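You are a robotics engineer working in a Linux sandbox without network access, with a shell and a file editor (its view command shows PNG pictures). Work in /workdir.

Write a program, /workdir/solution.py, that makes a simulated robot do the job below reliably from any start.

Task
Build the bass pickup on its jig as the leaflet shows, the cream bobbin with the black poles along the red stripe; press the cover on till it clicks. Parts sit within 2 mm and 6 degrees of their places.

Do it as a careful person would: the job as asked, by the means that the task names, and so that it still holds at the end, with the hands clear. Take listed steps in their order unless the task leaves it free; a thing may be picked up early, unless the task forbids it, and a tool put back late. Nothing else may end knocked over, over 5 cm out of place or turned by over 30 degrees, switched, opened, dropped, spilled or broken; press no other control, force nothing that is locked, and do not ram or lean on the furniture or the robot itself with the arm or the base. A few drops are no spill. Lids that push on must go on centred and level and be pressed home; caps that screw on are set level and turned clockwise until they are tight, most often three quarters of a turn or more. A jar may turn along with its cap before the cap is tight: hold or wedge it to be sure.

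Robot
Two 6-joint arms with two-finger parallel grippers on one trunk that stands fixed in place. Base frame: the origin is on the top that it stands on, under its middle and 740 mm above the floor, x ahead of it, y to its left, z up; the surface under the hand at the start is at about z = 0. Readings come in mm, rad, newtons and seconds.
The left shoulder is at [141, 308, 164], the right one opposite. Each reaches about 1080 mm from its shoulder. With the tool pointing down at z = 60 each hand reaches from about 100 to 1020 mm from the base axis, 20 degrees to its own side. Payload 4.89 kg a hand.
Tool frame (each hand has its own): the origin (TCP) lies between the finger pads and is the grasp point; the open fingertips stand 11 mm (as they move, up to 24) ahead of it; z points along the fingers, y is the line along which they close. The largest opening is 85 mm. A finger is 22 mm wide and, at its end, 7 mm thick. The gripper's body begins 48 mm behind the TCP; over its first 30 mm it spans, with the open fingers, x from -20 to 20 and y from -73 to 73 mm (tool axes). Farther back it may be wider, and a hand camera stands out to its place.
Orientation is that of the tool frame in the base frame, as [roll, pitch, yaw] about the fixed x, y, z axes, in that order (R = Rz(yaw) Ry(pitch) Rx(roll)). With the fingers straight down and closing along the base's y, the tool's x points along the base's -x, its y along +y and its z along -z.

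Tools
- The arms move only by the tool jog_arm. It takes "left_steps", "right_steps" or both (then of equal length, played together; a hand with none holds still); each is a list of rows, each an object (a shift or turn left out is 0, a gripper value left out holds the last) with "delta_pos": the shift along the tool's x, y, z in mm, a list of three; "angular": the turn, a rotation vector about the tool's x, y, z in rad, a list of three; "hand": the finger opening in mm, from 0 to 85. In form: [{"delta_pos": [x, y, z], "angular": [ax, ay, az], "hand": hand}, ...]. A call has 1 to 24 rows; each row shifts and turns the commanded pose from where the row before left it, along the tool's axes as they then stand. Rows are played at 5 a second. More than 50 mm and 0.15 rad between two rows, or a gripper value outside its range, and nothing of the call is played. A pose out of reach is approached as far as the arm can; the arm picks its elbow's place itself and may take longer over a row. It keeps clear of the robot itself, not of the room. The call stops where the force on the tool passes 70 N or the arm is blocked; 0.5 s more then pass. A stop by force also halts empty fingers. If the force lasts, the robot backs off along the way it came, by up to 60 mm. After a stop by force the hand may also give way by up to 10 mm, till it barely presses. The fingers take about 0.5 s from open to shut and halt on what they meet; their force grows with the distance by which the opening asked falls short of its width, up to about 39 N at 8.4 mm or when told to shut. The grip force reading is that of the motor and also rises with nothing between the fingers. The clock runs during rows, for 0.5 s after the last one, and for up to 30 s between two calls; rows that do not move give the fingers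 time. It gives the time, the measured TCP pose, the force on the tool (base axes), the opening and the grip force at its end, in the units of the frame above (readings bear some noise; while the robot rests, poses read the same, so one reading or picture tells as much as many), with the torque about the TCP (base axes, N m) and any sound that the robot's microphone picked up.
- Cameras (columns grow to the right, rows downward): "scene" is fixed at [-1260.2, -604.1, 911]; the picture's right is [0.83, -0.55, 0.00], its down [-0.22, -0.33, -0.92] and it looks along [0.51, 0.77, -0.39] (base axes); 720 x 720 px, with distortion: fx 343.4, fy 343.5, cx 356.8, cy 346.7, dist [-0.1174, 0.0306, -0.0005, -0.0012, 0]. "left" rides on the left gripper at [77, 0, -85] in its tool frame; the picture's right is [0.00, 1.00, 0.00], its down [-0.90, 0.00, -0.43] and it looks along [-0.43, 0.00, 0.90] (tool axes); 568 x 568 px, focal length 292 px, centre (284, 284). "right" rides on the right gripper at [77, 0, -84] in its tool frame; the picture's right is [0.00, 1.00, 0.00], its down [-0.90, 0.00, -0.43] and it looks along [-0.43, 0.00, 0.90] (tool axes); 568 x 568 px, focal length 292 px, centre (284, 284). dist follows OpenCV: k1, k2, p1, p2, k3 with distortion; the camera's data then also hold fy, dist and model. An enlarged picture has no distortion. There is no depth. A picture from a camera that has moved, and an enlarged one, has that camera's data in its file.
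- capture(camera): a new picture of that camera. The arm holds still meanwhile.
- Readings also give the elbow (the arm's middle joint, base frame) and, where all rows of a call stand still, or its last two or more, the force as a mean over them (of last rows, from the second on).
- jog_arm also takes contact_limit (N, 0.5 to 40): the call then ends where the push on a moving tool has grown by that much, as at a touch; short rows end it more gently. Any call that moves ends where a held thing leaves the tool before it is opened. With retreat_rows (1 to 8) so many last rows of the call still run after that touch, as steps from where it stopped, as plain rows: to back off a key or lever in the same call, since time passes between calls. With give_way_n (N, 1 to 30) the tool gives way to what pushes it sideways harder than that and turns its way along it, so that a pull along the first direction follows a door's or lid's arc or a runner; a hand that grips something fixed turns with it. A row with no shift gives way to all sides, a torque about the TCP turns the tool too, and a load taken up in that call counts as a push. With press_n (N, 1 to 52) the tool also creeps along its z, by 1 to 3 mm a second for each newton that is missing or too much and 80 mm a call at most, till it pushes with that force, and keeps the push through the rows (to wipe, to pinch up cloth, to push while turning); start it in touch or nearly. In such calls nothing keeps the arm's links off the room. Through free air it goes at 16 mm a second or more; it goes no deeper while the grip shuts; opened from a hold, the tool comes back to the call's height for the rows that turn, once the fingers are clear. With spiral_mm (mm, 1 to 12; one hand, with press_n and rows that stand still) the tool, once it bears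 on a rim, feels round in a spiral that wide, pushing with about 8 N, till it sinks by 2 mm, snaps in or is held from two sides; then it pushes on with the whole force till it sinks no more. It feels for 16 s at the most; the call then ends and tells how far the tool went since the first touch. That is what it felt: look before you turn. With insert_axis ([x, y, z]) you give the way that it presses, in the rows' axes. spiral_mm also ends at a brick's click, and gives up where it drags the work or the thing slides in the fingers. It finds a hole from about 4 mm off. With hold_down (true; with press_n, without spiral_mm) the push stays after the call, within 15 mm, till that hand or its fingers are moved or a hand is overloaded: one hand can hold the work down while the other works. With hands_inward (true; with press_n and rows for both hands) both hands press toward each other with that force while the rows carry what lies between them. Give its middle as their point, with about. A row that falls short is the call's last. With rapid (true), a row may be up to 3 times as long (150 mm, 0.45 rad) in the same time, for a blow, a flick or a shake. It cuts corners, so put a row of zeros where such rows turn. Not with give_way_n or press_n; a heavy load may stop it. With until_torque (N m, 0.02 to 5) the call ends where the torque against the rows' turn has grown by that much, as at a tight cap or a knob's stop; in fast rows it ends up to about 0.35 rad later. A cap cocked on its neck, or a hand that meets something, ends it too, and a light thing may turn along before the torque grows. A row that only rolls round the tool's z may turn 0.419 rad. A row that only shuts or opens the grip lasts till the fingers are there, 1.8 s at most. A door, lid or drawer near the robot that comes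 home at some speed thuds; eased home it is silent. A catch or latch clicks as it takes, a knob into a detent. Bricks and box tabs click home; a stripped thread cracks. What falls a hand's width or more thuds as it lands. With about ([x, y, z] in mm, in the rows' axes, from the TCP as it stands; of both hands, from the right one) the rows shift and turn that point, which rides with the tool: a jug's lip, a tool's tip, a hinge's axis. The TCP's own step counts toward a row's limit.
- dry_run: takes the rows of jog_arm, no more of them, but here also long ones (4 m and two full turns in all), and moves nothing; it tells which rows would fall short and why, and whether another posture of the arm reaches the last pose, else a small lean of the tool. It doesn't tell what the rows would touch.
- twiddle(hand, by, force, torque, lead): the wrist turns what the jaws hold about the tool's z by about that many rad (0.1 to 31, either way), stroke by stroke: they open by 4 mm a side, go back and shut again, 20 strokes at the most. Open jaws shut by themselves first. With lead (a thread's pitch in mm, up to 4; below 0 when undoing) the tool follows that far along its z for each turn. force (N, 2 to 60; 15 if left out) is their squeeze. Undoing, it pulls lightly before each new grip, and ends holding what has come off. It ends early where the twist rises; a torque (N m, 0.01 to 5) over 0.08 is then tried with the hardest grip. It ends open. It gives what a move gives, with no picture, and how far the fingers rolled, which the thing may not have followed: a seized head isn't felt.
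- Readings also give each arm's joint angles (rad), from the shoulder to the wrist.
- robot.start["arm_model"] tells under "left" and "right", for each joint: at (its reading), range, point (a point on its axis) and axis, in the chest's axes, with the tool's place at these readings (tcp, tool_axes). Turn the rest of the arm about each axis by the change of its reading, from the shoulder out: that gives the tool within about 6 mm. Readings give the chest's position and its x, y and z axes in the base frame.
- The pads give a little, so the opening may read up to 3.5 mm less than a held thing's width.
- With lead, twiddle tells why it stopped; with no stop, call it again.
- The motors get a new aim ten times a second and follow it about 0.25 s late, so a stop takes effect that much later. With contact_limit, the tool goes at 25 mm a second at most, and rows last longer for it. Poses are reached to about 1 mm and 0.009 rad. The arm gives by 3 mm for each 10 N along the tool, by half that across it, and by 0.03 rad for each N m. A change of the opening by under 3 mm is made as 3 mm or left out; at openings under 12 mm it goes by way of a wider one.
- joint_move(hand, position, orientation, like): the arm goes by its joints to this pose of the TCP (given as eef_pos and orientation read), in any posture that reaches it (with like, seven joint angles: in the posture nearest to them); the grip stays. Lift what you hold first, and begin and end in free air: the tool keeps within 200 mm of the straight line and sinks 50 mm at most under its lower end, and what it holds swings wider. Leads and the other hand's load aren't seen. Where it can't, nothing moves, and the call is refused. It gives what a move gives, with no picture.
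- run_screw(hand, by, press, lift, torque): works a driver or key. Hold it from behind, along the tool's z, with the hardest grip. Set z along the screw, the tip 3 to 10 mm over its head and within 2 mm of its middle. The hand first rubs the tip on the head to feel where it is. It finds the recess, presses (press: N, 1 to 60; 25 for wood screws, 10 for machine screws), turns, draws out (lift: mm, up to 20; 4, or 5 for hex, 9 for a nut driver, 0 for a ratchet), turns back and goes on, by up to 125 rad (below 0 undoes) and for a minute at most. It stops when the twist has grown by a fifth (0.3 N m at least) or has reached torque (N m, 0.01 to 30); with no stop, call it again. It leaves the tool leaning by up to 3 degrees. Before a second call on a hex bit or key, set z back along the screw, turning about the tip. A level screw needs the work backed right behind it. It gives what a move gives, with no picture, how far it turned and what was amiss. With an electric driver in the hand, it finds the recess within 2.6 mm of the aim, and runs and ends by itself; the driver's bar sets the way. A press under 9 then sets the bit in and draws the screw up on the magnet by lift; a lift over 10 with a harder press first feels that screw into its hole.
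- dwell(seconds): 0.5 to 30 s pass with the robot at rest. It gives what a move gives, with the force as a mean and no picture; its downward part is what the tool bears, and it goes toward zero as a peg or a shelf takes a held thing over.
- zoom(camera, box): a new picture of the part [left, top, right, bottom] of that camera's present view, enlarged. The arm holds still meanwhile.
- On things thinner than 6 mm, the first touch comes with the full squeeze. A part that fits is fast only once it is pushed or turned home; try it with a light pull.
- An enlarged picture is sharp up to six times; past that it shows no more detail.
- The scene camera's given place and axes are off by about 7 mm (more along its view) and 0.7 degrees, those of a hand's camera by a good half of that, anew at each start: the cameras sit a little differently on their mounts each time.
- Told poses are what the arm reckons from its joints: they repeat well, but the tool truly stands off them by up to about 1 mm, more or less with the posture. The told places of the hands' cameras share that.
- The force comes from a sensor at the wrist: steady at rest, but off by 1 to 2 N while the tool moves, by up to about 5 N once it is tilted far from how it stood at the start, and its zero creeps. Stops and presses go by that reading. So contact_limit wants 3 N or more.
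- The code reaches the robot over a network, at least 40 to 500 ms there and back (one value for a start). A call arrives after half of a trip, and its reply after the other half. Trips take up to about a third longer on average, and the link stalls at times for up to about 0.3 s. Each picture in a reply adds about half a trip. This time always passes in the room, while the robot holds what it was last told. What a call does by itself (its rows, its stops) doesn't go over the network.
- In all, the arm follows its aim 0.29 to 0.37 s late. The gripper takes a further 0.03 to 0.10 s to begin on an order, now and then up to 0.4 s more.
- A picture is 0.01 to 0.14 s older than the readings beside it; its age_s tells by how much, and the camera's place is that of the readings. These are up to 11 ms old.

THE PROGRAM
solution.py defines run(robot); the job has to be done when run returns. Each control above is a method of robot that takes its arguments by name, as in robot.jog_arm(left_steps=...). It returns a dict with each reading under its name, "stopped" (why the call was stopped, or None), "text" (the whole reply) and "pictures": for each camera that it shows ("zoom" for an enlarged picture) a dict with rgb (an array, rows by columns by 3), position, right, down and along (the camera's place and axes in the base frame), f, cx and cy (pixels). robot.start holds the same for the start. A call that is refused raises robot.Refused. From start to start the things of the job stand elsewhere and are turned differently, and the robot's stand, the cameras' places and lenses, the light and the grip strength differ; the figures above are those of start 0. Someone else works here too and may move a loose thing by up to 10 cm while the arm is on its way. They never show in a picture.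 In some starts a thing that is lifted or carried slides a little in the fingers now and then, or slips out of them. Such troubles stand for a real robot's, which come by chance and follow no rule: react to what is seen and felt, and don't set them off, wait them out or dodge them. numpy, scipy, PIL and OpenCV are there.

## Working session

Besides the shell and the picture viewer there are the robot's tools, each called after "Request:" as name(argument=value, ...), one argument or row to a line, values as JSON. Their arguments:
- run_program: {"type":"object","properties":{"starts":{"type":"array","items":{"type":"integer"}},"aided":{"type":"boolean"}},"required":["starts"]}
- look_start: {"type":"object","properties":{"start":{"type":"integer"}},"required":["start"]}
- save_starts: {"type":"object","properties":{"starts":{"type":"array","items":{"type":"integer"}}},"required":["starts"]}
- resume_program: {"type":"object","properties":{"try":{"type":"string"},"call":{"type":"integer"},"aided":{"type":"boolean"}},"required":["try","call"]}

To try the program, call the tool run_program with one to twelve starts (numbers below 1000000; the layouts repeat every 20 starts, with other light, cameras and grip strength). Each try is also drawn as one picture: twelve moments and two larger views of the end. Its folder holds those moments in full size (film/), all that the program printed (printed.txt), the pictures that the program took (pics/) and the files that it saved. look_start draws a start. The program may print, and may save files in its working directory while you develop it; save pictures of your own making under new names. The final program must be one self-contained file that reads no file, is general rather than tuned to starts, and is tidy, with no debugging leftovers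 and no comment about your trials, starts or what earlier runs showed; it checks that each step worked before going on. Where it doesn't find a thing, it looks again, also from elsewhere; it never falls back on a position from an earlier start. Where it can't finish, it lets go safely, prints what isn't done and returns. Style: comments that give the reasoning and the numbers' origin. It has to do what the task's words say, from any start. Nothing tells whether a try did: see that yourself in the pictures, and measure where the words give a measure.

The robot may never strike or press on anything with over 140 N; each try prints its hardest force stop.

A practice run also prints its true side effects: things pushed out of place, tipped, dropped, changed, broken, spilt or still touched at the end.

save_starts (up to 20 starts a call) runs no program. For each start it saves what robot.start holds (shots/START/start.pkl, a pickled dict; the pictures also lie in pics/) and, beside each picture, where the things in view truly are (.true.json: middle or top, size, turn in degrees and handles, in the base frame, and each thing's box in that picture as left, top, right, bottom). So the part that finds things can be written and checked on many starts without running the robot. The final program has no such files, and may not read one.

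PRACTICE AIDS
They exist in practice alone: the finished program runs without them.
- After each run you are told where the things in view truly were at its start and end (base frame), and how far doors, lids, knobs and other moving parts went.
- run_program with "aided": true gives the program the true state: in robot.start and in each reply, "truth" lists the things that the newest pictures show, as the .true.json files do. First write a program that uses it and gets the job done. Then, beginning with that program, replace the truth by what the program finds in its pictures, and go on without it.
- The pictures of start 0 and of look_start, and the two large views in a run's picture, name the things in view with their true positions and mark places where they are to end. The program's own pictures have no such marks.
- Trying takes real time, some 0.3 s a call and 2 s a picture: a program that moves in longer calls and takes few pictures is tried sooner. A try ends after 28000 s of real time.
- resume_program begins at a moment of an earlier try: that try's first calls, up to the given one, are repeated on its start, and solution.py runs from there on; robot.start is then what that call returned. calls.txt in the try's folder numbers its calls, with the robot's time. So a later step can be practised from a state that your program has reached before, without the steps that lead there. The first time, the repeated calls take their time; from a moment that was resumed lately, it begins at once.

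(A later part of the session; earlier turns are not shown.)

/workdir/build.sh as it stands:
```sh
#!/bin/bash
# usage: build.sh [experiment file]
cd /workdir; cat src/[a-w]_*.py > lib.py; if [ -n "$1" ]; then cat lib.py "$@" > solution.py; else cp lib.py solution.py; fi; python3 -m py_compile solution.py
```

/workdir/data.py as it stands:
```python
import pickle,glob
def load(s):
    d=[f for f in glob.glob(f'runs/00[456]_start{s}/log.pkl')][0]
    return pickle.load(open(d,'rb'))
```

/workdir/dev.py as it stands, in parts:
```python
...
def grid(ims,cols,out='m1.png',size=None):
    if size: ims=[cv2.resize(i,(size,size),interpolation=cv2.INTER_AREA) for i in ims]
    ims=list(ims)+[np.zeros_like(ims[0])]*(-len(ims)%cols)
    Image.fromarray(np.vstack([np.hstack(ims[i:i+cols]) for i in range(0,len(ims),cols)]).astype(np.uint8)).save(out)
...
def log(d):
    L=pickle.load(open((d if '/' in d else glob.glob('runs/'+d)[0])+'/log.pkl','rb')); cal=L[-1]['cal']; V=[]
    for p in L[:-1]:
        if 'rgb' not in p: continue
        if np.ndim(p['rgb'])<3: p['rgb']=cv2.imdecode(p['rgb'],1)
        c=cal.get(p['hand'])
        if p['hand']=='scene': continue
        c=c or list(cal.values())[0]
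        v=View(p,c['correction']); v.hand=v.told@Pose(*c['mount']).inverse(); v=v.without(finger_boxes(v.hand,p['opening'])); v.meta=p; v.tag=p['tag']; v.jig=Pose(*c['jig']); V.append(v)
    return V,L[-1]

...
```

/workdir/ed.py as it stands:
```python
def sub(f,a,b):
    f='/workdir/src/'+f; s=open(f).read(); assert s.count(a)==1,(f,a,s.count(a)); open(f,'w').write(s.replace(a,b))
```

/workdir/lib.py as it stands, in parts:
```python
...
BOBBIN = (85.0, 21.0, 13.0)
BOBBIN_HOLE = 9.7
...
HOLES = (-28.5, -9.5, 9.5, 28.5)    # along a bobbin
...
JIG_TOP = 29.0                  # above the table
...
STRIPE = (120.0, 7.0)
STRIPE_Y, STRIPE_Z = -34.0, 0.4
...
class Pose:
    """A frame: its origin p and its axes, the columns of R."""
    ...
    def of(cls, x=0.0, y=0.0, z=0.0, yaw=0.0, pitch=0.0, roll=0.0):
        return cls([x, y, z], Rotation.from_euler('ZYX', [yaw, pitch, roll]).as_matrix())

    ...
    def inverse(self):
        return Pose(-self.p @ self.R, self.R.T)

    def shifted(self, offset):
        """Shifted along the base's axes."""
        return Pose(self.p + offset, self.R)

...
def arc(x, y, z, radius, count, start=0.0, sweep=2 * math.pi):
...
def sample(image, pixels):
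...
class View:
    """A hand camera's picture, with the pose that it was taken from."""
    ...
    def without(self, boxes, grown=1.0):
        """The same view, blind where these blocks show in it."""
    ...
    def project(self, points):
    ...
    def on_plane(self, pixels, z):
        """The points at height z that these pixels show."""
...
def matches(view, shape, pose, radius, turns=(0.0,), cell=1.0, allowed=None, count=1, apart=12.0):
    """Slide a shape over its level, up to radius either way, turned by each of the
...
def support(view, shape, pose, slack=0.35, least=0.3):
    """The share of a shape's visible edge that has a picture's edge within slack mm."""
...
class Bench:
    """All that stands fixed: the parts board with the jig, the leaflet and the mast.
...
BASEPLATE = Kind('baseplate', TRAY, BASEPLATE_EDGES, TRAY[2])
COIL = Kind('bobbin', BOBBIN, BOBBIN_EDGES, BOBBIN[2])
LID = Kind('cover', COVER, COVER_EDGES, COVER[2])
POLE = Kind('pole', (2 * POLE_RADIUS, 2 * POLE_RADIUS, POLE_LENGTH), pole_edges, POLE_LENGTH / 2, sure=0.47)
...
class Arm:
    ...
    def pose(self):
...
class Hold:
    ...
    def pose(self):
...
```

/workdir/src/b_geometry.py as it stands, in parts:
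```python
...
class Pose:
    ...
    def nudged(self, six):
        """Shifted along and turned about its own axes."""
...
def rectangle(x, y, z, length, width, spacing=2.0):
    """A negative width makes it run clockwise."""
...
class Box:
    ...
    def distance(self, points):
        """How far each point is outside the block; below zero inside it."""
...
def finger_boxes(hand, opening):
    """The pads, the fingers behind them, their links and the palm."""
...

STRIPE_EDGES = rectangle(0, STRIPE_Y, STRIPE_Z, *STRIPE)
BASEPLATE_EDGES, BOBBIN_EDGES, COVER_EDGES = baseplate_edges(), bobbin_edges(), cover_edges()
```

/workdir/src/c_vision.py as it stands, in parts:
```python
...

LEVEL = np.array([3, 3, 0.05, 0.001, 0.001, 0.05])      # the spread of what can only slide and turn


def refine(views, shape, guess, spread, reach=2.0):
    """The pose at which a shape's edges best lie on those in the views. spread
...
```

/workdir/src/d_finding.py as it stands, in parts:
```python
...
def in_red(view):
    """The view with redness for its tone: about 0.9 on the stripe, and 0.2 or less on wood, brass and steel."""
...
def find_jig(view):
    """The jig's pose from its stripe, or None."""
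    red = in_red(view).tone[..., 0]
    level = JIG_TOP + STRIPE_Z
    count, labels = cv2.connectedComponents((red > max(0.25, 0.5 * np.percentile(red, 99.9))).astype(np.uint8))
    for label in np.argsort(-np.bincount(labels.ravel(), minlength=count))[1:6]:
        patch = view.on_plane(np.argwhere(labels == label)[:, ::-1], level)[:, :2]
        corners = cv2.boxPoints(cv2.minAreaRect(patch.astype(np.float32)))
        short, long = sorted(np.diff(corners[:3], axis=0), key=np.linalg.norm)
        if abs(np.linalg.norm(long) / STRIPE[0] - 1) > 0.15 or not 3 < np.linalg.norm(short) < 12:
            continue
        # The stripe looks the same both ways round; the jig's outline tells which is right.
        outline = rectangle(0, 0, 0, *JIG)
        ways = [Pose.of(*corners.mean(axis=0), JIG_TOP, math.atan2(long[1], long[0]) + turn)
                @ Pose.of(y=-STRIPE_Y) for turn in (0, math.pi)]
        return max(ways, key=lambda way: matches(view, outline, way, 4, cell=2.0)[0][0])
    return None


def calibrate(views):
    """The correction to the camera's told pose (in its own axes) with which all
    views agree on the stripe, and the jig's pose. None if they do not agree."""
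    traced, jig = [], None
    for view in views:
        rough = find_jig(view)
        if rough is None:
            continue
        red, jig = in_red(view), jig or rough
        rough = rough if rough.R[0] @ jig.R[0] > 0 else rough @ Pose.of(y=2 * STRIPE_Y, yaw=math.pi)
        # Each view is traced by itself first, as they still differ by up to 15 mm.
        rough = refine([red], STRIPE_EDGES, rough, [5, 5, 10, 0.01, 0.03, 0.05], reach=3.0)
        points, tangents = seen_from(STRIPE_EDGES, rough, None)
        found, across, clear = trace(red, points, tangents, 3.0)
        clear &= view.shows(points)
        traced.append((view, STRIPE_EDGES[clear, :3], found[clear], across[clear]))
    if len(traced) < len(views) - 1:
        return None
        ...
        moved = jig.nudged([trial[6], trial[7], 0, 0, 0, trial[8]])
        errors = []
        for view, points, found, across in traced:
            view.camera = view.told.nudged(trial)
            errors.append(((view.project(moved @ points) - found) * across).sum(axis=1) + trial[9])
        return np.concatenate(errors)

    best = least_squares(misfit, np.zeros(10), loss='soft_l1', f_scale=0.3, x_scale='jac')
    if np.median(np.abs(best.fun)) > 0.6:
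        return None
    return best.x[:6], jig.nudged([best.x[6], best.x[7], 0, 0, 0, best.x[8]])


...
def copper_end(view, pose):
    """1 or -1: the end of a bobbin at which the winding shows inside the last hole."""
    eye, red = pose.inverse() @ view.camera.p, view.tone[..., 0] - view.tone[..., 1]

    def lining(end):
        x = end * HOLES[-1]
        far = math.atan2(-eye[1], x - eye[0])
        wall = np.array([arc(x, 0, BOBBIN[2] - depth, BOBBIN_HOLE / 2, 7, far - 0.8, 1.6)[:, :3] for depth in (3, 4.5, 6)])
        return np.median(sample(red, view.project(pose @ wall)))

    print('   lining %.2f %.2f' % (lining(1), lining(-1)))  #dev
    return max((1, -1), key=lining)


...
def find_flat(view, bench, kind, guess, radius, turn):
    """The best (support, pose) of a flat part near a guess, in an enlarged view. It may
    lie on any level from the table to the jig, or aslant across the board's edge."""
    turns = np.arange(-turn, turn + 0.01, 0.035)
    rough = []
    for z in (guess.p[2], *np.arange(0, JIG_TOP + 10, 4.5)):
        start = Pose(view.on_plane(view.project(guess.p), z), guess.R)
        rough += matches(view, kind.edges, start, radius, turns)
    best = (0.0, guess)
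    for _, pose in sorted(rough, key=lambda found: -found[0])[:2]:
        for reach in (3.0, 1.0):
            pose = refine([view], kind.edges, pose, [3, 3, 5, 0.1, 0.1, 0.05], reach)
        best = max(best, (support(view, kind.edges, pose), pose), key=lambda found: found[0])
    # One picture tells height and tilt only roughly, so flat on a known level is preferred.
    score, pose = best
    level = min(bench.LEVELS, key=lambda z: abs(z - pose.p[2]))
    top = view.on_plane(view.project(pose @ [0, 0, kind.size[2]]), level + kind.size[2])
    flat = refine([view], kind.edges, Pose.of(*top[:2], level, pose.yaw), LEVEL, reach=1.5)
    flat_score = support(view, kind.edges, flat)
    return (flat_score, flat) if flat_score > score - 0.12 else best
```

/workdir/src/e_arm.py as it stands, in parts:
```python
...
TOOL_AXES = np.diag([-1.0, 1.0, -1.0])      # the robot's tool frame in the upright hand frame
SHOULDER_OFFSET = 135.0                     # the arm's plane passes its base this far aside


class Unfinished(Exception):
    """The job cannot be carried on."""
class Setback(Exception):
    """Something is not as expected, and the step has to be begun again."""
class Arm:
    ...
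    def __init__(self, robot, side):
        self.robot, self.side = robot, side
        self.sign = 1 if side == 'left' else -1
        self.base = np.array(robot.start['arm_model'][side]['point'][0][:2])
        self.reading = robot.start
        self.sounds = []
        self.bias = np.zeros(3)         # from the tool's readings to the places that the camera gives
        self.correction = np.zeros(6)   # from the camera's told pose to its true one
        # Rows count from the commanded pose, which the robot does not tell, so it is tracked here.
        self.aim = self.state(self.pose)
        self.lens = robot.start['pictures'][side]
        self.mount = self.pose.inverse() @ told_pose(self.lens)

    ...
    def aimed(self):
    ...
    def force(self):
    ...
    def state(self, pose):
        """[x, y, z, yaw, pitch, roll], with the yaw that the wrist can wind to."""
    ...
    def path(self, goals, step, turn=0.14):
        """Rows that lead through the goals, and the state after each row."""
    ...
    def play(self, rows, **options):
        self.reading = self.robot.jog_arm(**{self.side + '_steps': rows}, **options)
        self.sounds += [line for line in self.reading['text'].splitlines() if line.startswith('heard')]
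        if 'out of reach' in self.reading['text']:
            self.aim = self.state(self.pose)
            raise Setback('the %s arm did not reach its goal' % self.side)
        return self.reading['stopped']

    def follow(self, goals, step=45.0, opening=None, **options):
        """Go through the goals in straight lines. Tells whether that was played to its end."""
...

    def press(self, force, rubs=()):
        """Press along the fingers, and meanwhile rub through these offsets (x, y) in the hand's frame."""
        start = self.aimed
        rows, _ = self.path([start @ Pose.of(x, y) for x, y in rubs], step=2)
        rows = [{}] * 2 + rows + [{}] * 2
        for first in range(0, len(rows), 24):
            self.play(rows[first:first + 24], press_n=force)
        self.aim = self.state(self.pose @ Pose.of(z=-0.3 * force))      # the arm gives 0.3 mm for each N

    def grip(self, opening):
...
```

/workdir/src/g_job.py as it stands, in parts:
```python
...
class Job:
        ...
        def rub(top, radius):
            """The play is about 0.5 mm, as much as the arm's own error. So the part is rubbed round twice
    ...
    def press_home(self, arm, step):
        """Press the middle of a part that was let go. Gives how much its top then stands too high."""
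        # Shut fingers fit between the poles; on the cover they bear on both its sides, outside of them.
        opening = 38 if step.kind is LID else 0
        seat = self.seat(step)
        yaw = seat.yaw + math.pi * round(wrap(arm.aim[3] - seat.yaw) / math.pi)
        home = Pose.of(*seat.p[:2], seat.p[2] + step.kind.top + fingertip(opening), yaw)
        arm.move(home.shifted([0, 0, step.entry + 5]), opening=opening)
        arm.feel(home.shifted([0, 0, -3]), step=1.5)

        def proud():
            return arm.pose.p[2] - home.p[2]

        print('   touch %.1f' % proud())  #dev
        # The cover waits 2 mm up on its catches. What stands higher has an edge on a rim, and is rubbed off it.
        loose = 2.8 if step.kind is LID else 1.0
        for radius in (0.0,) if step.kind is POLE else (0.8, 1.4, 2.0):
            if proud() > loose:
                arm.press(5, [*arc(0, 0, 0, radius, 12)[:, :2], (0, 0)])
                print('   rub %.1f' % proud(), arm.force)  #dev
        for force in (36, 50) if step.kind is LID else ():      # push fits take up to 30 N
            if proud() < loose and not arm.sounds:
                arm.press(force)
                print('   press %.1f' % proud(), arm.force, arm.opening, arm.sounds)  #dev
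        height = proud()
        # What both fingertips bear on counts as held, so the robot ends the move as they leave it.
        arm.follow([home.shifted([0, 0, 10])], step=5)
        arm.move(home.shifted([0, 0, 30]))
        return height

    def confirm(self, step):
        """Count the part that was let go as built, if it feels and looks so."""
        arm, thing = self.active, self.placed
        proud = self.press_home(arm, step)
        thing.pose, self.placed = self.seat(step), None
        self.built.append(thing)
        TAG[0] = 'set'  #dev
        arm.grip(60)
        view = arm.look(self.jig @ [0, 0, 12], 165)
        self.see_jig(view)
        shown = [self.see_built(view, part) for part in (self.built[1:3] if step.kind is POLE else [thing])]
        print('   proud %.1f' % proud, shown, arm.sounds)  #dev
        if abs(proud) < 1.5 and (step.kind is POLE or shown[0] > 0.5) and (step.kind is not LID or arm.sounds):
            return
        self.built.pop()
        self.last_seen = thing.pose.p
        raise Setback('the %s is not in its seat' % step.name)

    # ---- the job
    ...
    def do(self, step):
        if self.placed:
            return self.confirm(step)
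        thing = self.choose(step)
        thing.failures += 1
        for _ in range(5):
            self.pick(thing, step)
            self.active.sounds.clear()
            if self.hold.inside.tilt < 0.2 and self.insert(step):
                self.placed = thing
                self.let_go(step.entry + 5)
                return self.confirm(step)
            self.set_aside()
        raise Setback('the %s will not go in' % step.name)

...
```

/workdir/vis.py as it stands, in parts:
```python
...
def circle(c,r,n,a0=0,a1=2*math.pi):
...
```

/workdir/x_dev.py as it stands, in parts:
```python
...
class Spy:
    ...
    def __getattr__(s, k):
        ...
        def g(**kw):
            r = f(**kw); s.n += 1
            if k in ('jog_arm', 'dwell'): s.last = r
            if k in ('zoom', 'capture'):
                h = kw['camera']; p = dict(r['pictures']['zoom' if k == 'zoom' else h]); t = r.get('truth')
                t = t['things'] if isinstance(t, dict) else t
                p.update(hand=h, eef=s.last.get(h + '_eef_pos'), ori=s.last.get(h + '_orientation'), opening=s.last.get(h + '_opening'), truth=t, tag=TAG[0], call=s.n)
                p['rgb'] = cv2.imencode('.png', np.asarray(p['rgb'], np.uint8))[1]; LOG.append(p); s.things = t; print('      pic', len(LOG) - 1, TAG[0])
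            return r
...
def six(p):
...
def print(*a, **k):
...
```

```bash
cd /workdir && cat > t24.py <<'E'
from dev import *
import re
# collect the close bobbin views
out=[]
for d in sorted(glob.glob('runs/02[01]*')+glob.glob('runs/017*')):
    T=open(d+'/dev.txt').read()
    ms=re.findall(r'pic (\d+) again\n   again bobbin \S+ \[([^\]]*)\].*\n   lining',T)[:2]
    L=pickle.load(open(d+'/log.pkl','rb')); cal=L[-1]['cal']
    for n,s in ms:
        p=L[int(n)]; s=np.array(s.split(),float)
        out.append((d,p,cal[p['hand']],s))
    calv=[]
    for side in('left','right'):
        ps=[p for p in L[:-1] if p.get('hand')==side and p['tag'] in('','scan')]
        i=[k for k,p in enumerate(ps) if p['f']>300][0]
        calv.append((side,ps[i-1:i+5],cal[side]))
    pickle.dump(calv,open(d+'/calv.pkl','wb'))
    del L
pickle.dump(out,open('bob.pkl','wb'))
E
python3 t24.py; cat > t25.py <<'E'
from dev import *
B=pickle.load(open('bob.pkl','rb')); ims=[]
for d,p,c,s in B:
    if not any(k in d for k in('47','48','49','53','start40')): continue
    p=dict(p); p['rgb']=cv2.imdecode(p['rgb'],1); v=View(p,c['correction']); pose=Pose.of(*s[:3],*np.radians(s[3:]))
    for end in(1,-1):
        u=v.project(pose@[end*28.5,0,11]); r=45
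        im=cv2.getRectSubPix(v.rgb,(2*r,2*r),tuple(map(float,u))); im=cv2.resize(im,(300,300),interpolation=cv2.INTER_CUBIC)
        im=(255*(im.clip(0,255)/255)**.6).astype(np.uint8); cv2.putText(im,'%s %d'%(d[-2:],end),(5,20),0,.6,(0,255,0),2); ims.append(im)
grid(ims,4)
E
python3 t25.py
```

```text
(no output)
```

View /workdir/m1.png

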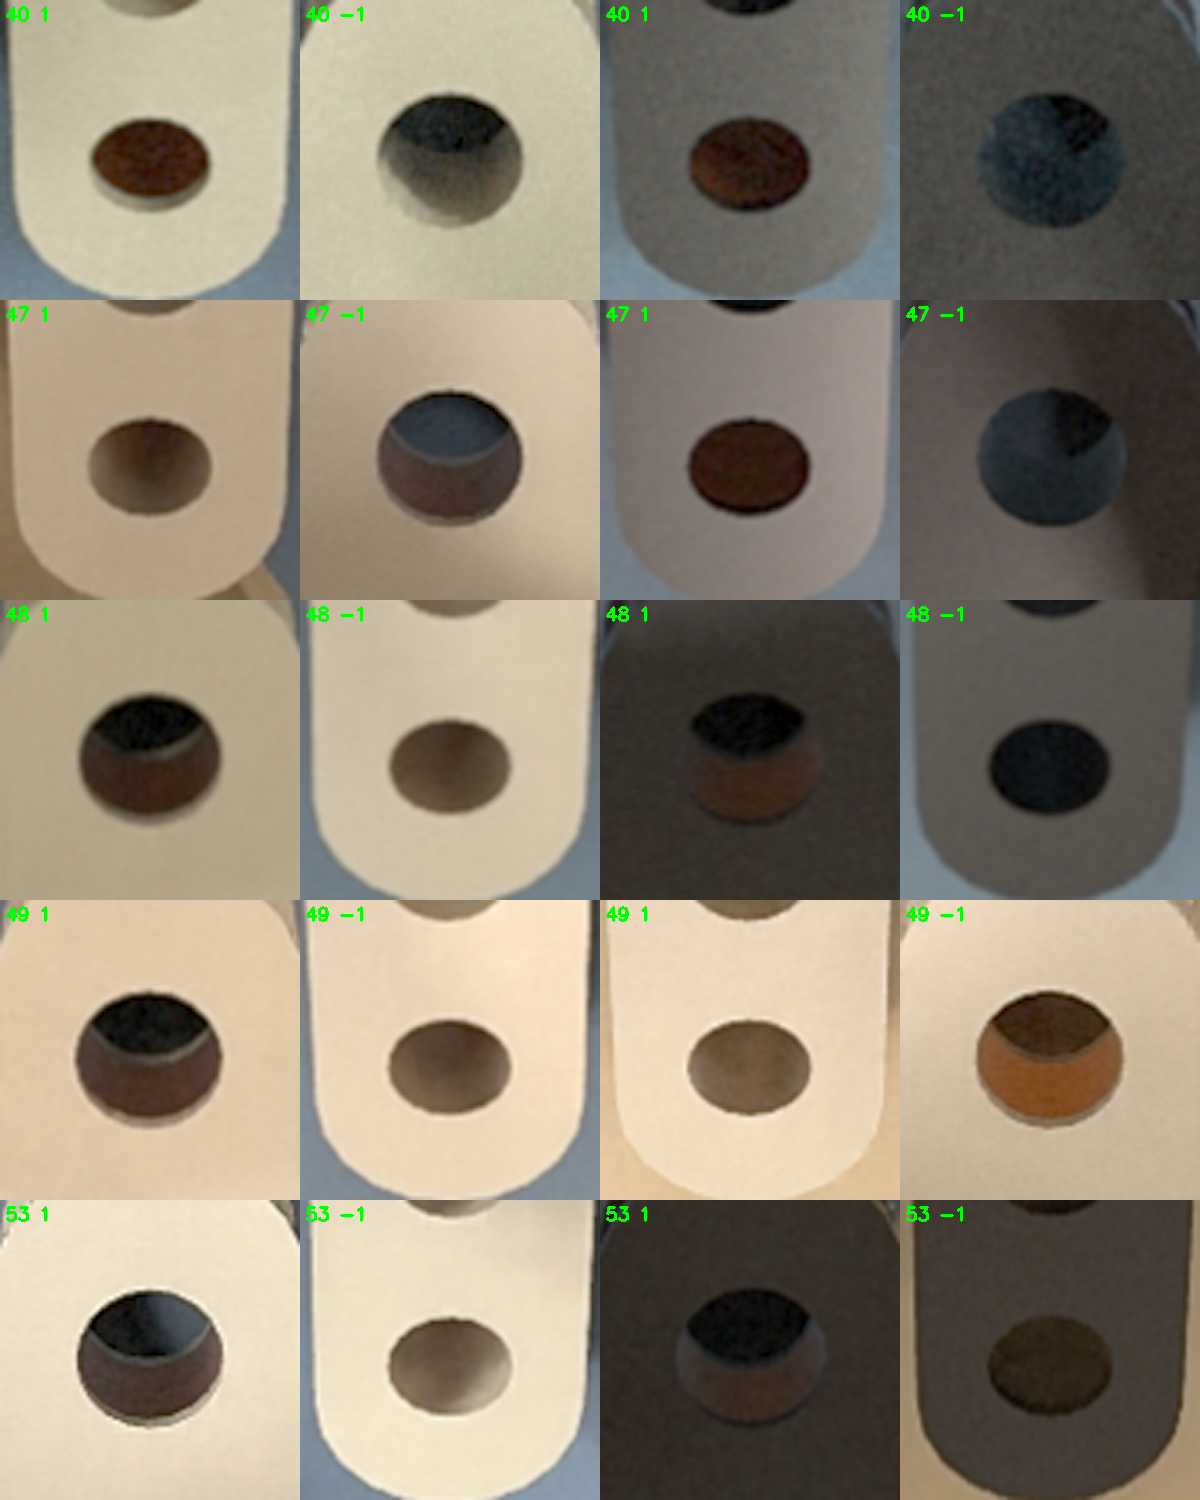

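```bash
cd /workdir && cat > t25.py <<'E'
from dev import *
B=pickle.load(open('bob.pkl','rb')); ims=[]
for d,p,c,s in B:
    p=dict(p); p['rgb']=cv2.imdecode(p['rgb'],1); view=View(p,c['correction']); pose=Pose.of(*s[:3],*np.radians(s[3:]))
    eye=pose.inverse()@view.camera.p; row=[]
    lg=np.log(cv2.GaussianBlur(view.rgb,(0,0),1.5)+3)
    for T,k in((view.tone,0),(view.tone,.5),(view.tone,1),(lg,0.5),(lg,0.8)):
        red=T[...,0]-T[...,1]-k*(T[...,1]-T[...,2])
        def lining(end):
            x = end * HOLES[-1]
            far = math.atan2(-eye[1], x - eye[0])
            wall = np.array([arc(x, 0, BOBBIN[2] - depth, BOBBIN_HOLE / 2, 7, far - 0.8, 1.6)[:, :3] for depth in (3, 4.5, 6)])
            return np.median(sample(red, view.project(pose @ wall)))
        row.append(lining(1)-lining(-1))
    print(d[-7:],np.array(row))
E
python3 t25.py
```

```text
_start0 [0.29 0.26 0.25 0.42 0.28]
_start0 [0.35 0.27 0.2  0.73 0.55]
start12 [0.24 0.23 0.22 0.51 0.37]
start12 [-0.2  -0.15 -0.11 -0.33 -0.25]
_start3 [-0.15 -0.16 -0.17 -0.31 -0.26]
_start3 [0.37 0.3  0.22 0.8  0.54]
start40 [0.27 0.29 0.3  0.52 0.39]
start40 [0.33 0.26 0.19 0.78 0.63]
start41 [0.3  0.29 0.29 0.58 0.44]
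start41 [-0.15 -0.12 -0.08 -0.11 -0.08]
start42 [0.26 0.27 0.27 0.49 0.32]
start42 [0.32 0.24 0.17 0.72 0.52]
start44 [0.31 0.24 0.17 0.36 0.17]
start44 [-0.19 -0.15 -0.1  -0.26 -0.18]
start50 [0.32 0.27 0.21 0.37 0.19]
start50 [0.37 0.29 0.21 0.66 0.47]
start51 [0.34 0.3  0.22 0.37 0.2 ]
start51 [0.32 0.28 0.21 0.35 0.17]
start45 [-0.26 -0.22 -0.17 -0.32 -0.19]
start45 [-0.3  -0.19 -0.09 -0.37 -0.18]
start47 [ 0.01 -0.05 -0.11 -0.16 -0.24]
start47 [0.31 0.23 0.16 0.63 0.44]
start48 [0.04 0.07 0.12 0.21 0.22]
start48 [0.24 0.16 0.09 0.36 0.21]
start49 [0.05 0.08 0.13 0.18 0.21]
start49 [-0.3  -0.21 -0.12 -0.17 -0.03]
start53 [0.03 0.08 0.12 0.16 0.19]
start53 [0.05 0.07 0.1  0.19 0.27]
start54 [-0.39 -0.27 -0.14 -0.26 -0.08]
start54 [0.37 0.28 0.19 0.7  0.52]
```

```bash
cd /workdir && python3 - <<'E'
from ed import sub
sub('d_finding.py', "view.tone[..., 0] - view.tone[..., 1]\n", "in_red(view).tone[..., 0]\n")
sub('d_finding.py', """        if abs(np.linalg.norm(long) / STRIPE[0] - 1) > 0.15 or not 3 < np.linalg.norm(short) < 12:
            continue
""", """        scale = STRIPE[0] / np.linalg.norm(long)
        if abs(scale - 1) > 0.15 or not 3 < np.linalg.norm(short) < 12:
            continue
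        # Its length tells its distance better than a camera does that is not calibrated yet.
        middle = view.camera.p + scale * (np.append(corners.mean(axis=0), level) - view.camera.p)
""")
sub('d_finding.py', """        ways = [Pose.of(*corners.mean(axis=0), JIG_TOP, math.atan2(long[1], long[0]) + turn)
                @ Pose.of(y=-STRIPE_Y) for turn in (0, math.pi)]
""", """        ways = [Pose.of(*middle, math.atan2(long[1], long[0]) + turn) @ Pose.of(0, -STRIPE_Y, -STRIPE_Z)
                for turn in (0, math.pi)]
""")
sub('d_finding.py', """        red, jig = in_red(view), jig or rough
""", """        red, jig = in_red(view), jig or Pose.of(*rough.p[:2], JIG_TOP, rough.yaw)
""")
sub('d_finding.py', """    if np.median(np.abs(best.fun)) > 0.6:
        return None
    return best.x[:6], jig.nudged([best.x[6], best.x[7], 0, 0, 0, best.x[8]])
""", """    jig = jig.nudged([best.x[6], best.x[7], 0, 0, 0, best.x[8]])
    # The ends are judged by themselves: short as they are, they alone fix the distance.
    for edges in (STRIPE_SIDES, STRIPE_ENDS):
        print('   calibration', np.array([support(in_red(view), edges, jig, 0.6) for view in views]))  #dev
        if np.mean([support(in_red(view), edges, jig, 0.6) for view, *_ in traced]) < 0.8:
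            return None
    return best.x[:6], jig
""")
sub('b_geometry.py', """STRIPE_EDGES = rectangle(0, STRIPE_Y, STRIPE_Z, *STRIPE)
""", """STRIPE_SIDES, STRIPE_ENDS = (edges[np.abs(edges[:, 3 + axis]) > 0.5] for axis, edges in enumerate(
    rectangle(0, STRIPE_Y, STRIPE_Z, *STRIPE, spacing) for spacing in (2.0, 1.0)))
STRIPE_EDGES = np.vstack([STRIPE_SIDES, STRIPE_ENDS])
""")
E
./build.sh x_dev.py; cat > t26.py <<'E'
from dev import *
for d in sorted(glob.glob('runs/*/calv.pkl')):
    for side,ps,c in pickle.load(open(d,'rb')):
        V=[]
        for p in ps:
            p['rgb']=cv2.imdecode(p['rgb'],1)
            v=View(p,np.zeros(6)); v.hand=v.told@Pose(*c['mount']).inverse(); V.append(v.without(finger_boxes(v.hand,p['opening'])))
        j0=find_jig(V[0]); r=calibrate(V[1:])
        print(d[5:16],side,six(j0)[:4],'None' if r is None else (r[0][:3]-c['correction'][:3],np.degrees(r[0][3:]-c['correction'][3:]),six(r[1])[[0,1,3]]))
E
python3 t26.py | sed 's/array//g'
```

```text
   calibration [1. 1. 1. 1. 1.]
   calibration [1. 1. 1. 1. 1.]
017_start0/ left [198.54  69.17  26.6  -90.02] (([ 0.02,  0.01, -0.01]), ([ 0.  , -0.01, -0.  ]), ([204.51,  69.66, -89.95]))
   calibration [1. 1. 1. 1. 1.]
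   calibration [1. 1. 1. 1. 1.]
017_start0/ right [205.79  74.6   25.79 -89.9 ] (([-0.04, -0.06,  0.03]), ([-0.01,  0.02,  0.  ]), ([204.66,  69.61, -90.  ]))
   calibration [1. 1. 1. 1. 1.]
   calibration [1. 1. 1. 1. 1.]
017_start12 left [252.29 -30.9   26.97 -90.05] (([-0.03,  0.06,  0.02]), ([0.01, 0.01, 0.  ]), ([254.54, -29.34, -89.93]))
   calibration [1. 1. 1. 1. 1.]
   calibration [1. 1. 1. 1. 1.]
017_start12 right [254.49 -28.05  28.86 -89.89] (([ 0.  , -0.05, -0.  ]), ([-0.01,  0.  , -0.  ]), ([254.57, -29.62, -89.99]))
   calibration [1. 1. 1. 1. 1.]
   calibration [1. 1. 1. 1. 1.]
017_start3/ left [209.03  71.09  26.71 -90.01] (([-0.03, -0.04, -0.  ]), ([-0.01,  0.01,  0.  ]), ([204.7 ,  68.61, -90.1 ]))
   calibration [1. 1. 1. 1. 1.]
   calibration [1. 1. 1. 1. 1.]
017_start3/ right [203.49  69.39  25.42 -89.66] (([-0.04, -0.  , -0.01]), ([-0.  ,  0.01,  0.  ]), ([204.38,  70.15, -89.98]))
   calibration [1. 1. 1. 1. 1.]
   calibration [1. 1. 1. 1. 1.]
020_start40 left [204.55  67.41  24.15 -89.95] (([-0.03,  0.  ,  0.03]), ([0.  , 0.01, 0.  ]), ([206.46,  69.64, -89.99]))
   calibration [1. 1. 1. 1. 1.]
   calibration [1. 1. 1. 1. 1.]
020_start40 right [209.92  68.31  31.56 -90.  ] (([-0.06, -0.03,  0.03]), ([-0.01,  0.02,  0.  ]), ([206.02,  69.76, -90.07]))
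   calibration [1. 1. 1. 1. 1.]
   calibration [1. 1. 1. 1. 1.]
020_start41 left [254.48  18.83  11.99 -90.31] (([ 0.04, -0.06,  0.03]), ([-0.02, -0.01, -0.  ]), ([254.35,  19.31, -89.87]))
   calibration [1. 1. 1. 1. 1.]
   calibration [1. 1. 1. 1. 1.]
020_start41 right [253.77  23.08  34.46 -90.05] (([-0.28, -0.04,  0.1 ]), ([-0.01,  0.1 ,  0.02]), ([254.91,  19.3 , -89.98]))
   calibration [1. 1. 1. 1. 1.]
   calibration [1. 1. 1. 1. 1.]
020_start42 left [257.57  15.6   14.27 -89.7 ] (([-0.09, -0.02,  0.03]), ([-0.  ,  0.03,  0.01]), ([255.38,  18.02, -89.99]))
   calibration [1. 1. 1. 1. 1.]
   calibration [1. 1. 1. 1. 1.]
020_start42 right [253.62  18.36  23.22 -90.27] (([ 0.  , -0.03,  0.02]), ([-0.01,  0.  ,  0.  ]), ([255.34,  18.55, -90.04]))
   calibration [1. 1. 1. 1. 1.]
   calibration [1. 1. 1. 1. 1.]
020_start44 left [195.24 -35.26  24.98 -89.78] (([-0.  , -0.02,  0.01]), ([-0.,  0.,  0.]), ([205.36, -31.08, -89.98]))
   calibration [1. 1. 1. 1. 1.]
   calibration [1. 1. 1. 1. 1.]
020_start44 right [200.76 -30.48  25.14 -89.94] (([-0.02, -0.  , -0.  ]), ([-0.  ,  0.01,  0.  ]), ([205.97, -31.39, -90.02]))
   calibration [1. 1. 1. 1. 1.]
   calibration [1. 1. 1. 1. 1.]
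020_start50 left [255.15  70.22  24.94 -89.96] (([-0.01, -0.05, -0.01]), ([-0.01,  0.  ,  0.  ]), ([254.28,  69.87, -90.13]))
   calibration [1. 1. 1. 1. 1.]
   calibration [1. 1. 1. 1. 1.]
020_start50 right [251.01  76.17  31.08 -89.52] (([-0.05, -0.03,  0.02]), ([-0.01,  0.02,  0.  ]), ([254.46,  70.24, -90.03]))
   calibration [1. 1. 1. 1. 1.]
   calibration [1. 1. 1. 1. 1.]
020_start51 left [204.95  24.96  16.26 -89.29] (([-0.01, -0.03,  0.03]), ([-0.01,  0.  ,  0.  ]), ([204.41,  19.97, -89.99]))
   calibration [1. 1. 1. 1. 1.]
   calibration [1. 1. 1. 1. 1.]
020_start51 right [201.91  14.53  32.14 -90.01] (([-0.04, -0.03,  0.  ]), ([-0.01,  0.01,  0.  ]), ([204.65,  19.73, -90.  ]))
   calibration [1. 1. 1. 1. 1.]
   calibration [1. 1. 1. 1. 1.]
021_start45 left [307.93  70.5   20.32 -89.9 ] (([ 0.01, -0.03, -0.01]), ([-0.01, -0.  , -0.  ]), ([304.3 ,  70.13, -90.02]))
   calibration [1. 1. 1. 1. 1.]
   calibration [1. 1. 1. 1. 1.]
021_start45 right [304.22  75.09  20.51 -90.02] (([-0.01,  0.01,  0.01]), ([0.  , 0.01, 0.  ]), ([303.88,  70.55, -89.96]))
   calibration [1. 1. 1. 1. 1.]
   calibration [1. 1. 1. 1. 1.]
021_start47 left [306.54  18.2   26.41 -89.8 ] (([-0.03, -0.06,  0.04]), ([-0.01,  0.01,  0.  ]), ([305.2 ,  21.02, -90.  ]))
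   calibration [1. 1. 1. 1. 1.]
   calibration [1. 1. 1. 1. 1.]
021_start47 right [309.28  20.87  24.33 -89.91] (([-0.  , -0.04, -0.  ]), ([-0.01,  0.  ,  0.  ]), ([305.06,  21.21, -90.15]))
   calibration [1. 1. 1. 1. 1.]
   calibration [1. 1. 1. 1. 1.]
021_start48 left [316.71  77.08  16.64 -89.84] (([ 0.35, -0.03, -0.01]), ([-0.01, -0.11, -0.03]), ([305.92,  70.77, -89.98]))
   calibration [1. 1. 1. 1. 1.]
   calibration [1. 1. 1. 1. 1.]
021_start48 right [306.77  69.13  25.94 -89.86] (([ 0.  , -0.02,  0.  ]), ([-0., -0., -0.]), ([306.13,  70.76, -89.94]))
   calibration [1. 1. 1. 1. 1.]
   calibration [1. 1. 1. 1. 1.]
021_start49 left [304.03  67.42  37.65 -90.21] (([-0.96,  0.46,  3.17]), ([0.19, 0.33, 0.06]), ([303.62,  70.02, -90.06]))
   calibration [1. 1. 1. 1. 1.]
   calibration [1. 1. 1. 1. 1.]
021_start49 right [295.85  72.2   25.13 -89.87] (([ 0.02, -0.03,  0.  ]), ([-0.01, -0.01, -0.  ]), ([303.05,  69.88, -89.89]))
   calibration [1. 1. 1. 1. 1.]
   calibration [1. 1. 1. 1. 1.]
021_start53 left [203.7  -29.45  24.72 -89.96] (([0.  , 0.02, 0.  ]), ([ 0.01, -0.  ,  0.  ]), ([204.04, -29.06, -89.84]))
   calibration [1. 1. 1. 1. 1.]
   calibration [1. 1. 1. 1. 1.]
021_start53 right [197.6  -25.05  27.05 -90.06] (([-0.02, -0.01,  0.01]), ([-0.  ,  0.01, -0.  ]), ([203.83, -29.2 , -90.16]))
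   calibration [1. 1. 1. 1. 1.]
   calibration [1. 1. 1. 1. 1.]
021_start54 left [300.31 -40.55  24.49 -89.89] (([-0.  , -0.03,  0.02]), ([-0.,  0., -0.]), ([305.65, -28.72, -90.02]))
   calibration [1. 1. 1. 1. 1.]
   calibration [1. 1. 1. 1. 1.]
021_start54 right [310.55 -21.72  23.59 -90.09] (([ 0.14, -0.05,  0.08]), ([-0.01, -0.04, -0.01]), ([305.38, -29.62, -90.  ]))
```

```bash
cd /workdir && grep -H "^   cover \|^   bobbin \|^   baseplate " runs/020*/dev.txt runs/017*/dev.txt runs/021_start{45,48,49,53}/dev.txt | awk '$4<0.87' | cut -c6-130
```

```text
020_start41/dev.txt:   cover 0.89 0.60 [ 342.87 -126.23    8.97  105.92   -0.03    0.03]
020_start41/dev.txt:   cover 0.52 0.41 [ 335.47 -105.54   16.99  105.91   -0.      0.02]
020_start41/dev.txt:   cover 0.50 0.31 [ 347.96 -144.45    8.99  105.98    0.01    0.03]
020_start41/dev.txt:   bobbin 0.84 0.74 [338.62  18.81   8.99  87.17   0.     0.01]
020_start41/dev.txt:   bobbin 0.65 0.77 [415.25 -18.92   8.99  69.     0.01  -0.  ]
020_start41/dev.txt:   cover 0.81 0.69 [ 343.62 -126.14    8.99  105.92   -0.      0.05]
020_start42/dev.txt:   cover 0.94 0.86 [ 323.92 -118.08    8.97  139.48   -0.01   -0.  ]
020_start51/dev.txt:   baseplate 0.52 0.86 [309.43 174.86  17.01  90.02   0.01   0.02]
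020_start51/dev.txt:   bobbin 0.88 0.78 [370.42 125.47   8.99  82.13   0.     0.02]
017_start12/dev.txt:   bobbin 0.73 0.85 [406.12 -77.4    9.   100.79  -0.     0.  ]
017_start12/dev.txt:   baseplate 0.53 0.56 [309.54  50.22  21.59  92.74   7.33   3.23]
017_start12/dev.txt:   baseplate 0.50 0.76 [310.26  53.6   15.1   92.77   6.37   8.34]
017_start3/dev.txt:   bobbin 0.59 0.62 [328.13 -34.93   9.    20.89  -0.    -0.01]
017_start3/dev.txt:   bobbin 0.57 0.65 [363.65 -21.4    9.    20.93  -0.    -0.01]
```

```bash
cd /workdir && cat > t27.py <<'E'
from dev import *
import re
# collect all flat-part looks: (run, pic, kind, result)
out=[]
for d in sorted(glob.glob('runs/02[01]*')+glob.glob('runs/017*')):
    T=open(d+'/dev.txt').read()
    ms=re.findall(r'pic (\d+) (again|scan)\n   (?:again )?(bobbin|cover|baseplate) (?:\S+ )?(\S+) \[([^\]]*)\]',T)[:26]
    L=pickle.load(open(d+'/log.pkl','rb')); cal=L[-1]['cal']
    for n,tag,k,sc,s in ms:
        p=L[int(n)]
        out.append((d,int(n),tag,k,float(sc),p,cal[p['hand']],np.array(s.split(),float)))
    del L
pickle.dump(out,open('flat.pkl','wb')); print(len(out))
E
python3 t27.py; cat > t28.py <<'E'
from dev import *
F=pickle.load(open('flat.pkl','rb'))
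for d,n,tag,k,sc,p,c,s in F:
    if '47' in d and n in(120,122):
        p['rgb']=cv2.imdecode(p['rgb'],1); v=View(p,c['correction']); v.hand=v.told@Pose(*c['mount']).inverse(); view=v.without(finger_boxes(v.hand,p['opening']))
        guess=Pose.of(305.3,21.1,38.4,math.radians(90)); kind=LID
        turns = np.arange(-.14, .14 + 0.01, 0.035)
        for z in (guess.p[2], *np.arange(0, JIG_TOP + 20, 4.5)):
            start = Pose(view.on_plane(view.project(guess.p), z), guess.R)
            sc,q=matches(view, kind.edges, start, 12, turns)[0]; print(z,round(sc,2),six(q))
E
python3 t28.py
```

```text
254
38.4 0.85 [305.3  21.1  38.4  90.    0.    0. ]
0.0 0.24 [309.5   15.39   0.    90.     0.     0.  ]
4.5 0.25 [308.6   -0.53   4.5   90.     0.     0.  ]
9.0 0.29 [308.69   0.54   9.    90.     0.     0.  ]
13.5 0.3 [308.78   3.62  13.5   90.     0.     0.  ]
18.0 0.31 [306.88   9.69  18.    90.     0.     0.  ]
22.5 0.39 [305.97  12.77  22.5   90.     0.     0.  ]
27.0 0.54 [305.06  15.84  27.    90.     0.     0.  ]
31.5 0.73 [305.16  17.92  31.5   90.     0.     0.  ]
36.0 0.84 [305.25  19.99  36.    90.     0.     0.  ]
40.5 0.84 [305.34  23.07  40.5   90.     0.     0.  ]
45.0 0.77 [305.44  24.14  45.    90.     0.     0.  ]
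38.4 0.85 [305.3  22.1  38.4  90.    0.    0. ]
0.0 0.23 [309.89  15.57   0.    90.     0.     0.  ]
4.5 0.25 [308.94  -0.38   4.5   90.     0.     0.  ]
9.0 0.28 [308.99   0.68   9.    90.     0.     0.  ]
13.5 0.3 [309.03   3.73  13.5   90.     0.     0.  ]
18.0 0.3 [307.08  10.79  18.    90.     0.     0.  ]
22.5 0.37 [306.13  14.84  22.5   90.     0.     0.  ]
27.0 0.55 [305.18  15.9   27.    90.     0.     0.  ]
31.5 0.72 [305.23  17.95  31.5   90.     0.     0.  ]
36.0 0.84 [305.27  20.    36.    90.     0.     0.  ]
40.5 0.85 [305.32  23.06  40.5   90.     0.     0.  ]
45.0 0.79 [305.37  25.11  45.    90.     0.     0.  ]
```

```bash
cd /workdir && python3 - <<'E'
from ed import sub
sub('d_finding.py', """        rough += matches(view, kind.edges, start, radius, turns)
""", """        # A row of holes also fits one hole off, so the search goes that far along it.
        rough += matches(view, kind.edges, start, 22, turns,
                         allowed=lambda places: np.abs((start.inverse() @ places)[..., 1]) < radius)
""")
sub('d_finding.py', """        for reach in (3.0, 1.0):
            pose = refine([view], kind.edges, pose, [3, 3, 5, 0.1, 0.1, 0.05], reach)
        best = max(best, (support(view, kind.edges, pose), pose), key=lambda found: found[0])
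""", """        # A wide reach finds a tilted part, but may be drawn off by other edges.
        for start in (pose, refine([view], kind.edges, pose, FREE, 3.0)):
            fit = refine([view], kind.edges, start, FREE, 1.0)
            best = max(best, (support(view, kind.edges, fit), fit), key=lambda found: found[0])
""")
sub('c_vision.py', """# the spread of what can only slide and turn
""", """# the spread of what can only slide and turn
FREE = np.array([3, 3, 5, 0.1, 0.1, 0.05])              # and of what may also lie aslant
""")
sub('e_arm.py', """        self.sounds = []
""", """        self.clicked = False            # whether a catch was heard to take
""")
sub('e_arm.py', """        self.sounds += [line for line in self.reading['text'].splitlines() if line.startswith('heard')]
""", """        self.clicked |= any(line.startswith('heard') and ('snap' in line or 'click' in line)
                            for line in self.reading['text'].splitlines())
""")
sub('e_arm.py', """    def press(self, force, rubs=()):
        \"\"\"Press along the fingers, and meanwhile rub through these offsets (x, y) in the hand's frame.\"\"\"
        start = self.aimed
        rows, _ = self.path([start @ Pose.of(x, y) for x, y in rubs], step=2)
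        rows = [{}] * 2 + rows + [{}] * 2
        for first in range(0, len(rows), 24):
            self.play(rows[first:first + 24], press_n=force)
        self.aim = self.state(self.pose @ Pose.of(z=-0.3 * force))      # the arm gives 0.3 mm for each N
""", """    def rub(self, radius, force):
        \"\"\"Press along the fingers, and meanwhile go once round a circle.\"\"\"
        rows, _ = self.path([self.aimed @ Pose.of(x, y) for x, y, *_ in arc(0, 0, 0, radius, 12)] + [self.aimed], step=3)
        self.play([{}] * 2 + rows + [{}] * 2, press_n=force)
        self.aim = self.state(self.pose @ Pose.of(z=-GIVE * force))

    def press_till_click(self, limit):
        \"\"\"Press down by 5 N more at a time: all at once, the force spreads the fingers. One step follows the click.\"\"\"
        before = self.force[2]
        for _ in range(14):
            last = self.clicked
            self.follow([self.aimed.shifted([0, 0, -5 * GIVE])], step=0.8)
            print('   press', self.pose.p, self.force, self.opening, self.clicked)  #dev
            if last or self.force[2] - before > limit:
                break
""")
sub('e_arm.py', """SHOULDER_OFFSET = 135.0                     # the arm's plane passes its base this far aside
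""", """SHOULDER_OFFSET = 135.0                     # the arm's plane passes its base this far aside
GIVE = 0.3                                  # mm for each N along the tool, by the data sheet
""")
sub('g_job.py', """                arm.press(5, [*arc(0, 0, 0, radius, 12)[:, :2], (0, 0)])
""", """                arm.rub(radius, 5)
""")
sub('g_job.py', """        for force in (36, 50) if step.kind is LID else ():      # push fits take up to 30 N
            if proud() < loose and not arm.sounds:
                arm.press(force)
                print('   press %.1f' % proud(), arm.force, arm.opening, arm.sounds)  #dev
""", """        if step.kind is LID and proud() < loose:
            arm.press_till_click(42)        # push fits take up to 30 N
""")
sub('g_job.py', """        print('   proud %.1f' % proud, shown, arm.sounds)  #dev
        if abs(proud) < 1.5 and (step.kind is POLE or shown[0] > 0.5) and (step.kind is not LID or arm.sounds):
            return
        self.built.pop()
        self.last_seen = thing.pose.p
        raise Setback('the %s is not in its seat' % step.name)
""", """        print('   proud %.1f' % proud, shown, arm.clicked)  #dev
        home = arm.clicked if step.kind is LID else abs(proud) < 1.5
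        if home and (step.kind is POLE or shown[0] > 0.5):
            return
        self.built.pop()
        self.last_seen = thing.pose.p
        if home and step.kind is LID:       # to take it again would lift the whole pickup off the jig
            raise Unfinished('the cover has clicked, but is not seen in its seat')
        raise Setback('the %s is not in its seat' % step.name)
""")
sub('g_job.py', "self.active.sounds.clear()", "self.active.clicked = False")
sub('x_dev.py', """            r = f(**kw); s.n += 1
""", """            if s.n > 1300 and not hasattr(s, 'over'):
                s.over = 1; raise Unfinished('dev call limit')
            r = f(**kw); s.n += 1
""")  if False else None
s=open('x_dev.py').read()
s=s.replace("""            r = f(**kw); s.n += 1
""","""            if s.n == 1150:
                s.n += 1; raise Unfinished('dev call limit')
            r = f(**kw); s.n += 1
""")
open('x_dev.py','w').write(s)
E
./build.sh x_dev.py; grep -n "sounds" src/*.py; cat > t28.py <<'E'
from dev import *
F=pickle.load(open('flat.pkl','rb')); rng=np.random.default_rng(0); t=time.time()
K={'cover':LID,'bobbin':COIL,'baseplate':BASEPLATE}
for d,n,tag,k,sc,p,c,s in F:
    if '49' in d: continue
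    p['rgb']=cv2.imdecode(p['rgb'],1); v=View(p,c['correction']); v.hand=v.told@Pose(*c['mount']).inverse(); view=v.without(finger_boxes(v.hand,p['opening']))
    old=Pose.of(*s[:3],*np.radians(s[3:])); guess=old@Pose.of(rng.choice([0,19,-19])*(sc>.8),rng.normal()*2,0,rng.normal()*.02)
    sc2,q=find_flat(view,Bench(Pose(*c['jig'])),K[k],guess,8,.07)
    if np.linalg.norm(q.p-old.p)>1 or abs(sc2-sc)>.08: print(d[5:],n,tag,k,sc,s,'->',round(sc2,2),six(q))
    p['rgb']=None
print(time.time()-t)
E
python3 t28.py
```

```text
017_start12 37 scan baseplate 0.56 [309.54  50.22  21.59  92.74   7.33   3.23] -> 0.66 [308.18  50.17  24.68  91.75   9.57   4.05]
017_start12 41 again baseplate 0.84 [308.87  50.96  22.48  92.19   8.76  17.  ] -> 0.66 [306.94  49.51  18.26  91.99   8.38  18.22]
017_start3 10 scan bobbin 0.62 [328.13 -34.93   9.    20.89  -0.    -0.01] -> 0.92 [345.85 -28.16   9.    20.85   0.01  -0.01]
017_start3 11 scan bobbin 0.65 [363.65 -21.4    9.    20.93  -0.    -0.01] -> 0.92 [345.86 -28.17   9.    20.85   0.01  -0.01]
020_start41 8 scan cover 0.41 [ 335.47 -105.54   16.99  105.91   -0.      0.02] -> 0.57 [ 342.85 -126.23    8.98  105.92   -0.03    0.03]
020_start41 9 scan cover 0.31 [ 347.96 -144.45    8.99  105.98    0.01    0.03] -> 0.62 [ 342.76 -126.21    8.98  105.93   -0.03    0.03]
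020_start41 45 again bobbin 0.17 [341.02  15.18  29.    91.98  -0.     0.  ] -> 0.19 [340.52  41.58  29.    88.97  -0.    -0.  ]
021_start47 120 again cover 0.66 [304.56  24.91  44.21  90.25  -2.45  -0.5 ] -> 0.99 [305.33  21.13  37.96  90.02  -0.32  -0.25]
021_start47 122 again cover 0.64 [304.58  25.11  44.65  90.33  -2.66  -0.56] -> 0.98 [305.42  21.24  38.09  90.    -0.29  -0.25]
021_start47 131 scan cover 0.73 [305.37   2.37  37.31  90.14  -1.47  -0.48] -> 0.99 [305.12  21.16  38.25  89.87  -0.04   0.41]
021_start47 132 scan cover 0.76 [305.67  39.94  36.74  89.65   1.3   -1.09] -> 0.99 [305.15  21.15  38.19  89.9   -0.04   0.31]
021_start54 130 scan cover 0.71 [306.51 -47.22  37.03  90.18  -2.07  -0.99] -> 0.97 [306.23 -28.5   38.18  89.93  -0.21  -0.11]
021_start54 131 scan cover 0.72 [306.57  -9.73  37.16  89.71   1.27  -1.16] -> 0.93 [306.21 -28.48  38.23  89.98  -0.3   -0.1 ]
021_start54 134 scan cover 0.53 [306.6  -10.86  37.    88.93   7.73  -1.76] -> 0.99 [306.35 -28.19  38.14  89.91  -0.4   -1.2 ]
021_start54 135 scan cover 0.68 [306.5  -47.13  38.1   89.89  -0.74  -2.78] -> 0.99 [306.39 -28.15  38.13  89.9   -0.42  -1.64]
021_start54 138 scan cover 0.49 [306.37 -46.81  36.39  90.55  -7.91  -0.84] -> 0.9 [306.26 -28.86  38.11  89.94   0.23  -1.06]
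021_start54 139 scan cover 0.6 [306.45  -9.89  38.17  89.98   0.43  -2.42] -> 0.89 [306.3  -28.85  38.16  89.93   0.1   -1.39]
021_start54 141 scan cover 0.46 [303.84 -47.65  32.06  87.54  -5.72   3.91] -> 0.87 [306.47 -28.73  38.17  89.96   0.21  -0.27]
021_start54 143 scan cover 0.64 [306.71  -9.68  38.61  89.98   0.27  -0.82] -> 0.9 [306.39 -28.78  37.95  89.98   0.32  -0.19]
021_start54 144 again cover 0.69 [306.48  -9.78  38.    89.84  -0.17  -0.32] -> 0.95 [306.37 -28.66  38.13  89.89   0.07   0.04]
021_start54 145 again cover 0.62 [306.04  -8.62  40.06  90.42  -2.02   0.12] -> 0.98 [306.29 -28.97  38.09  89.9    0.12   0.03]
71.25383448600769
```

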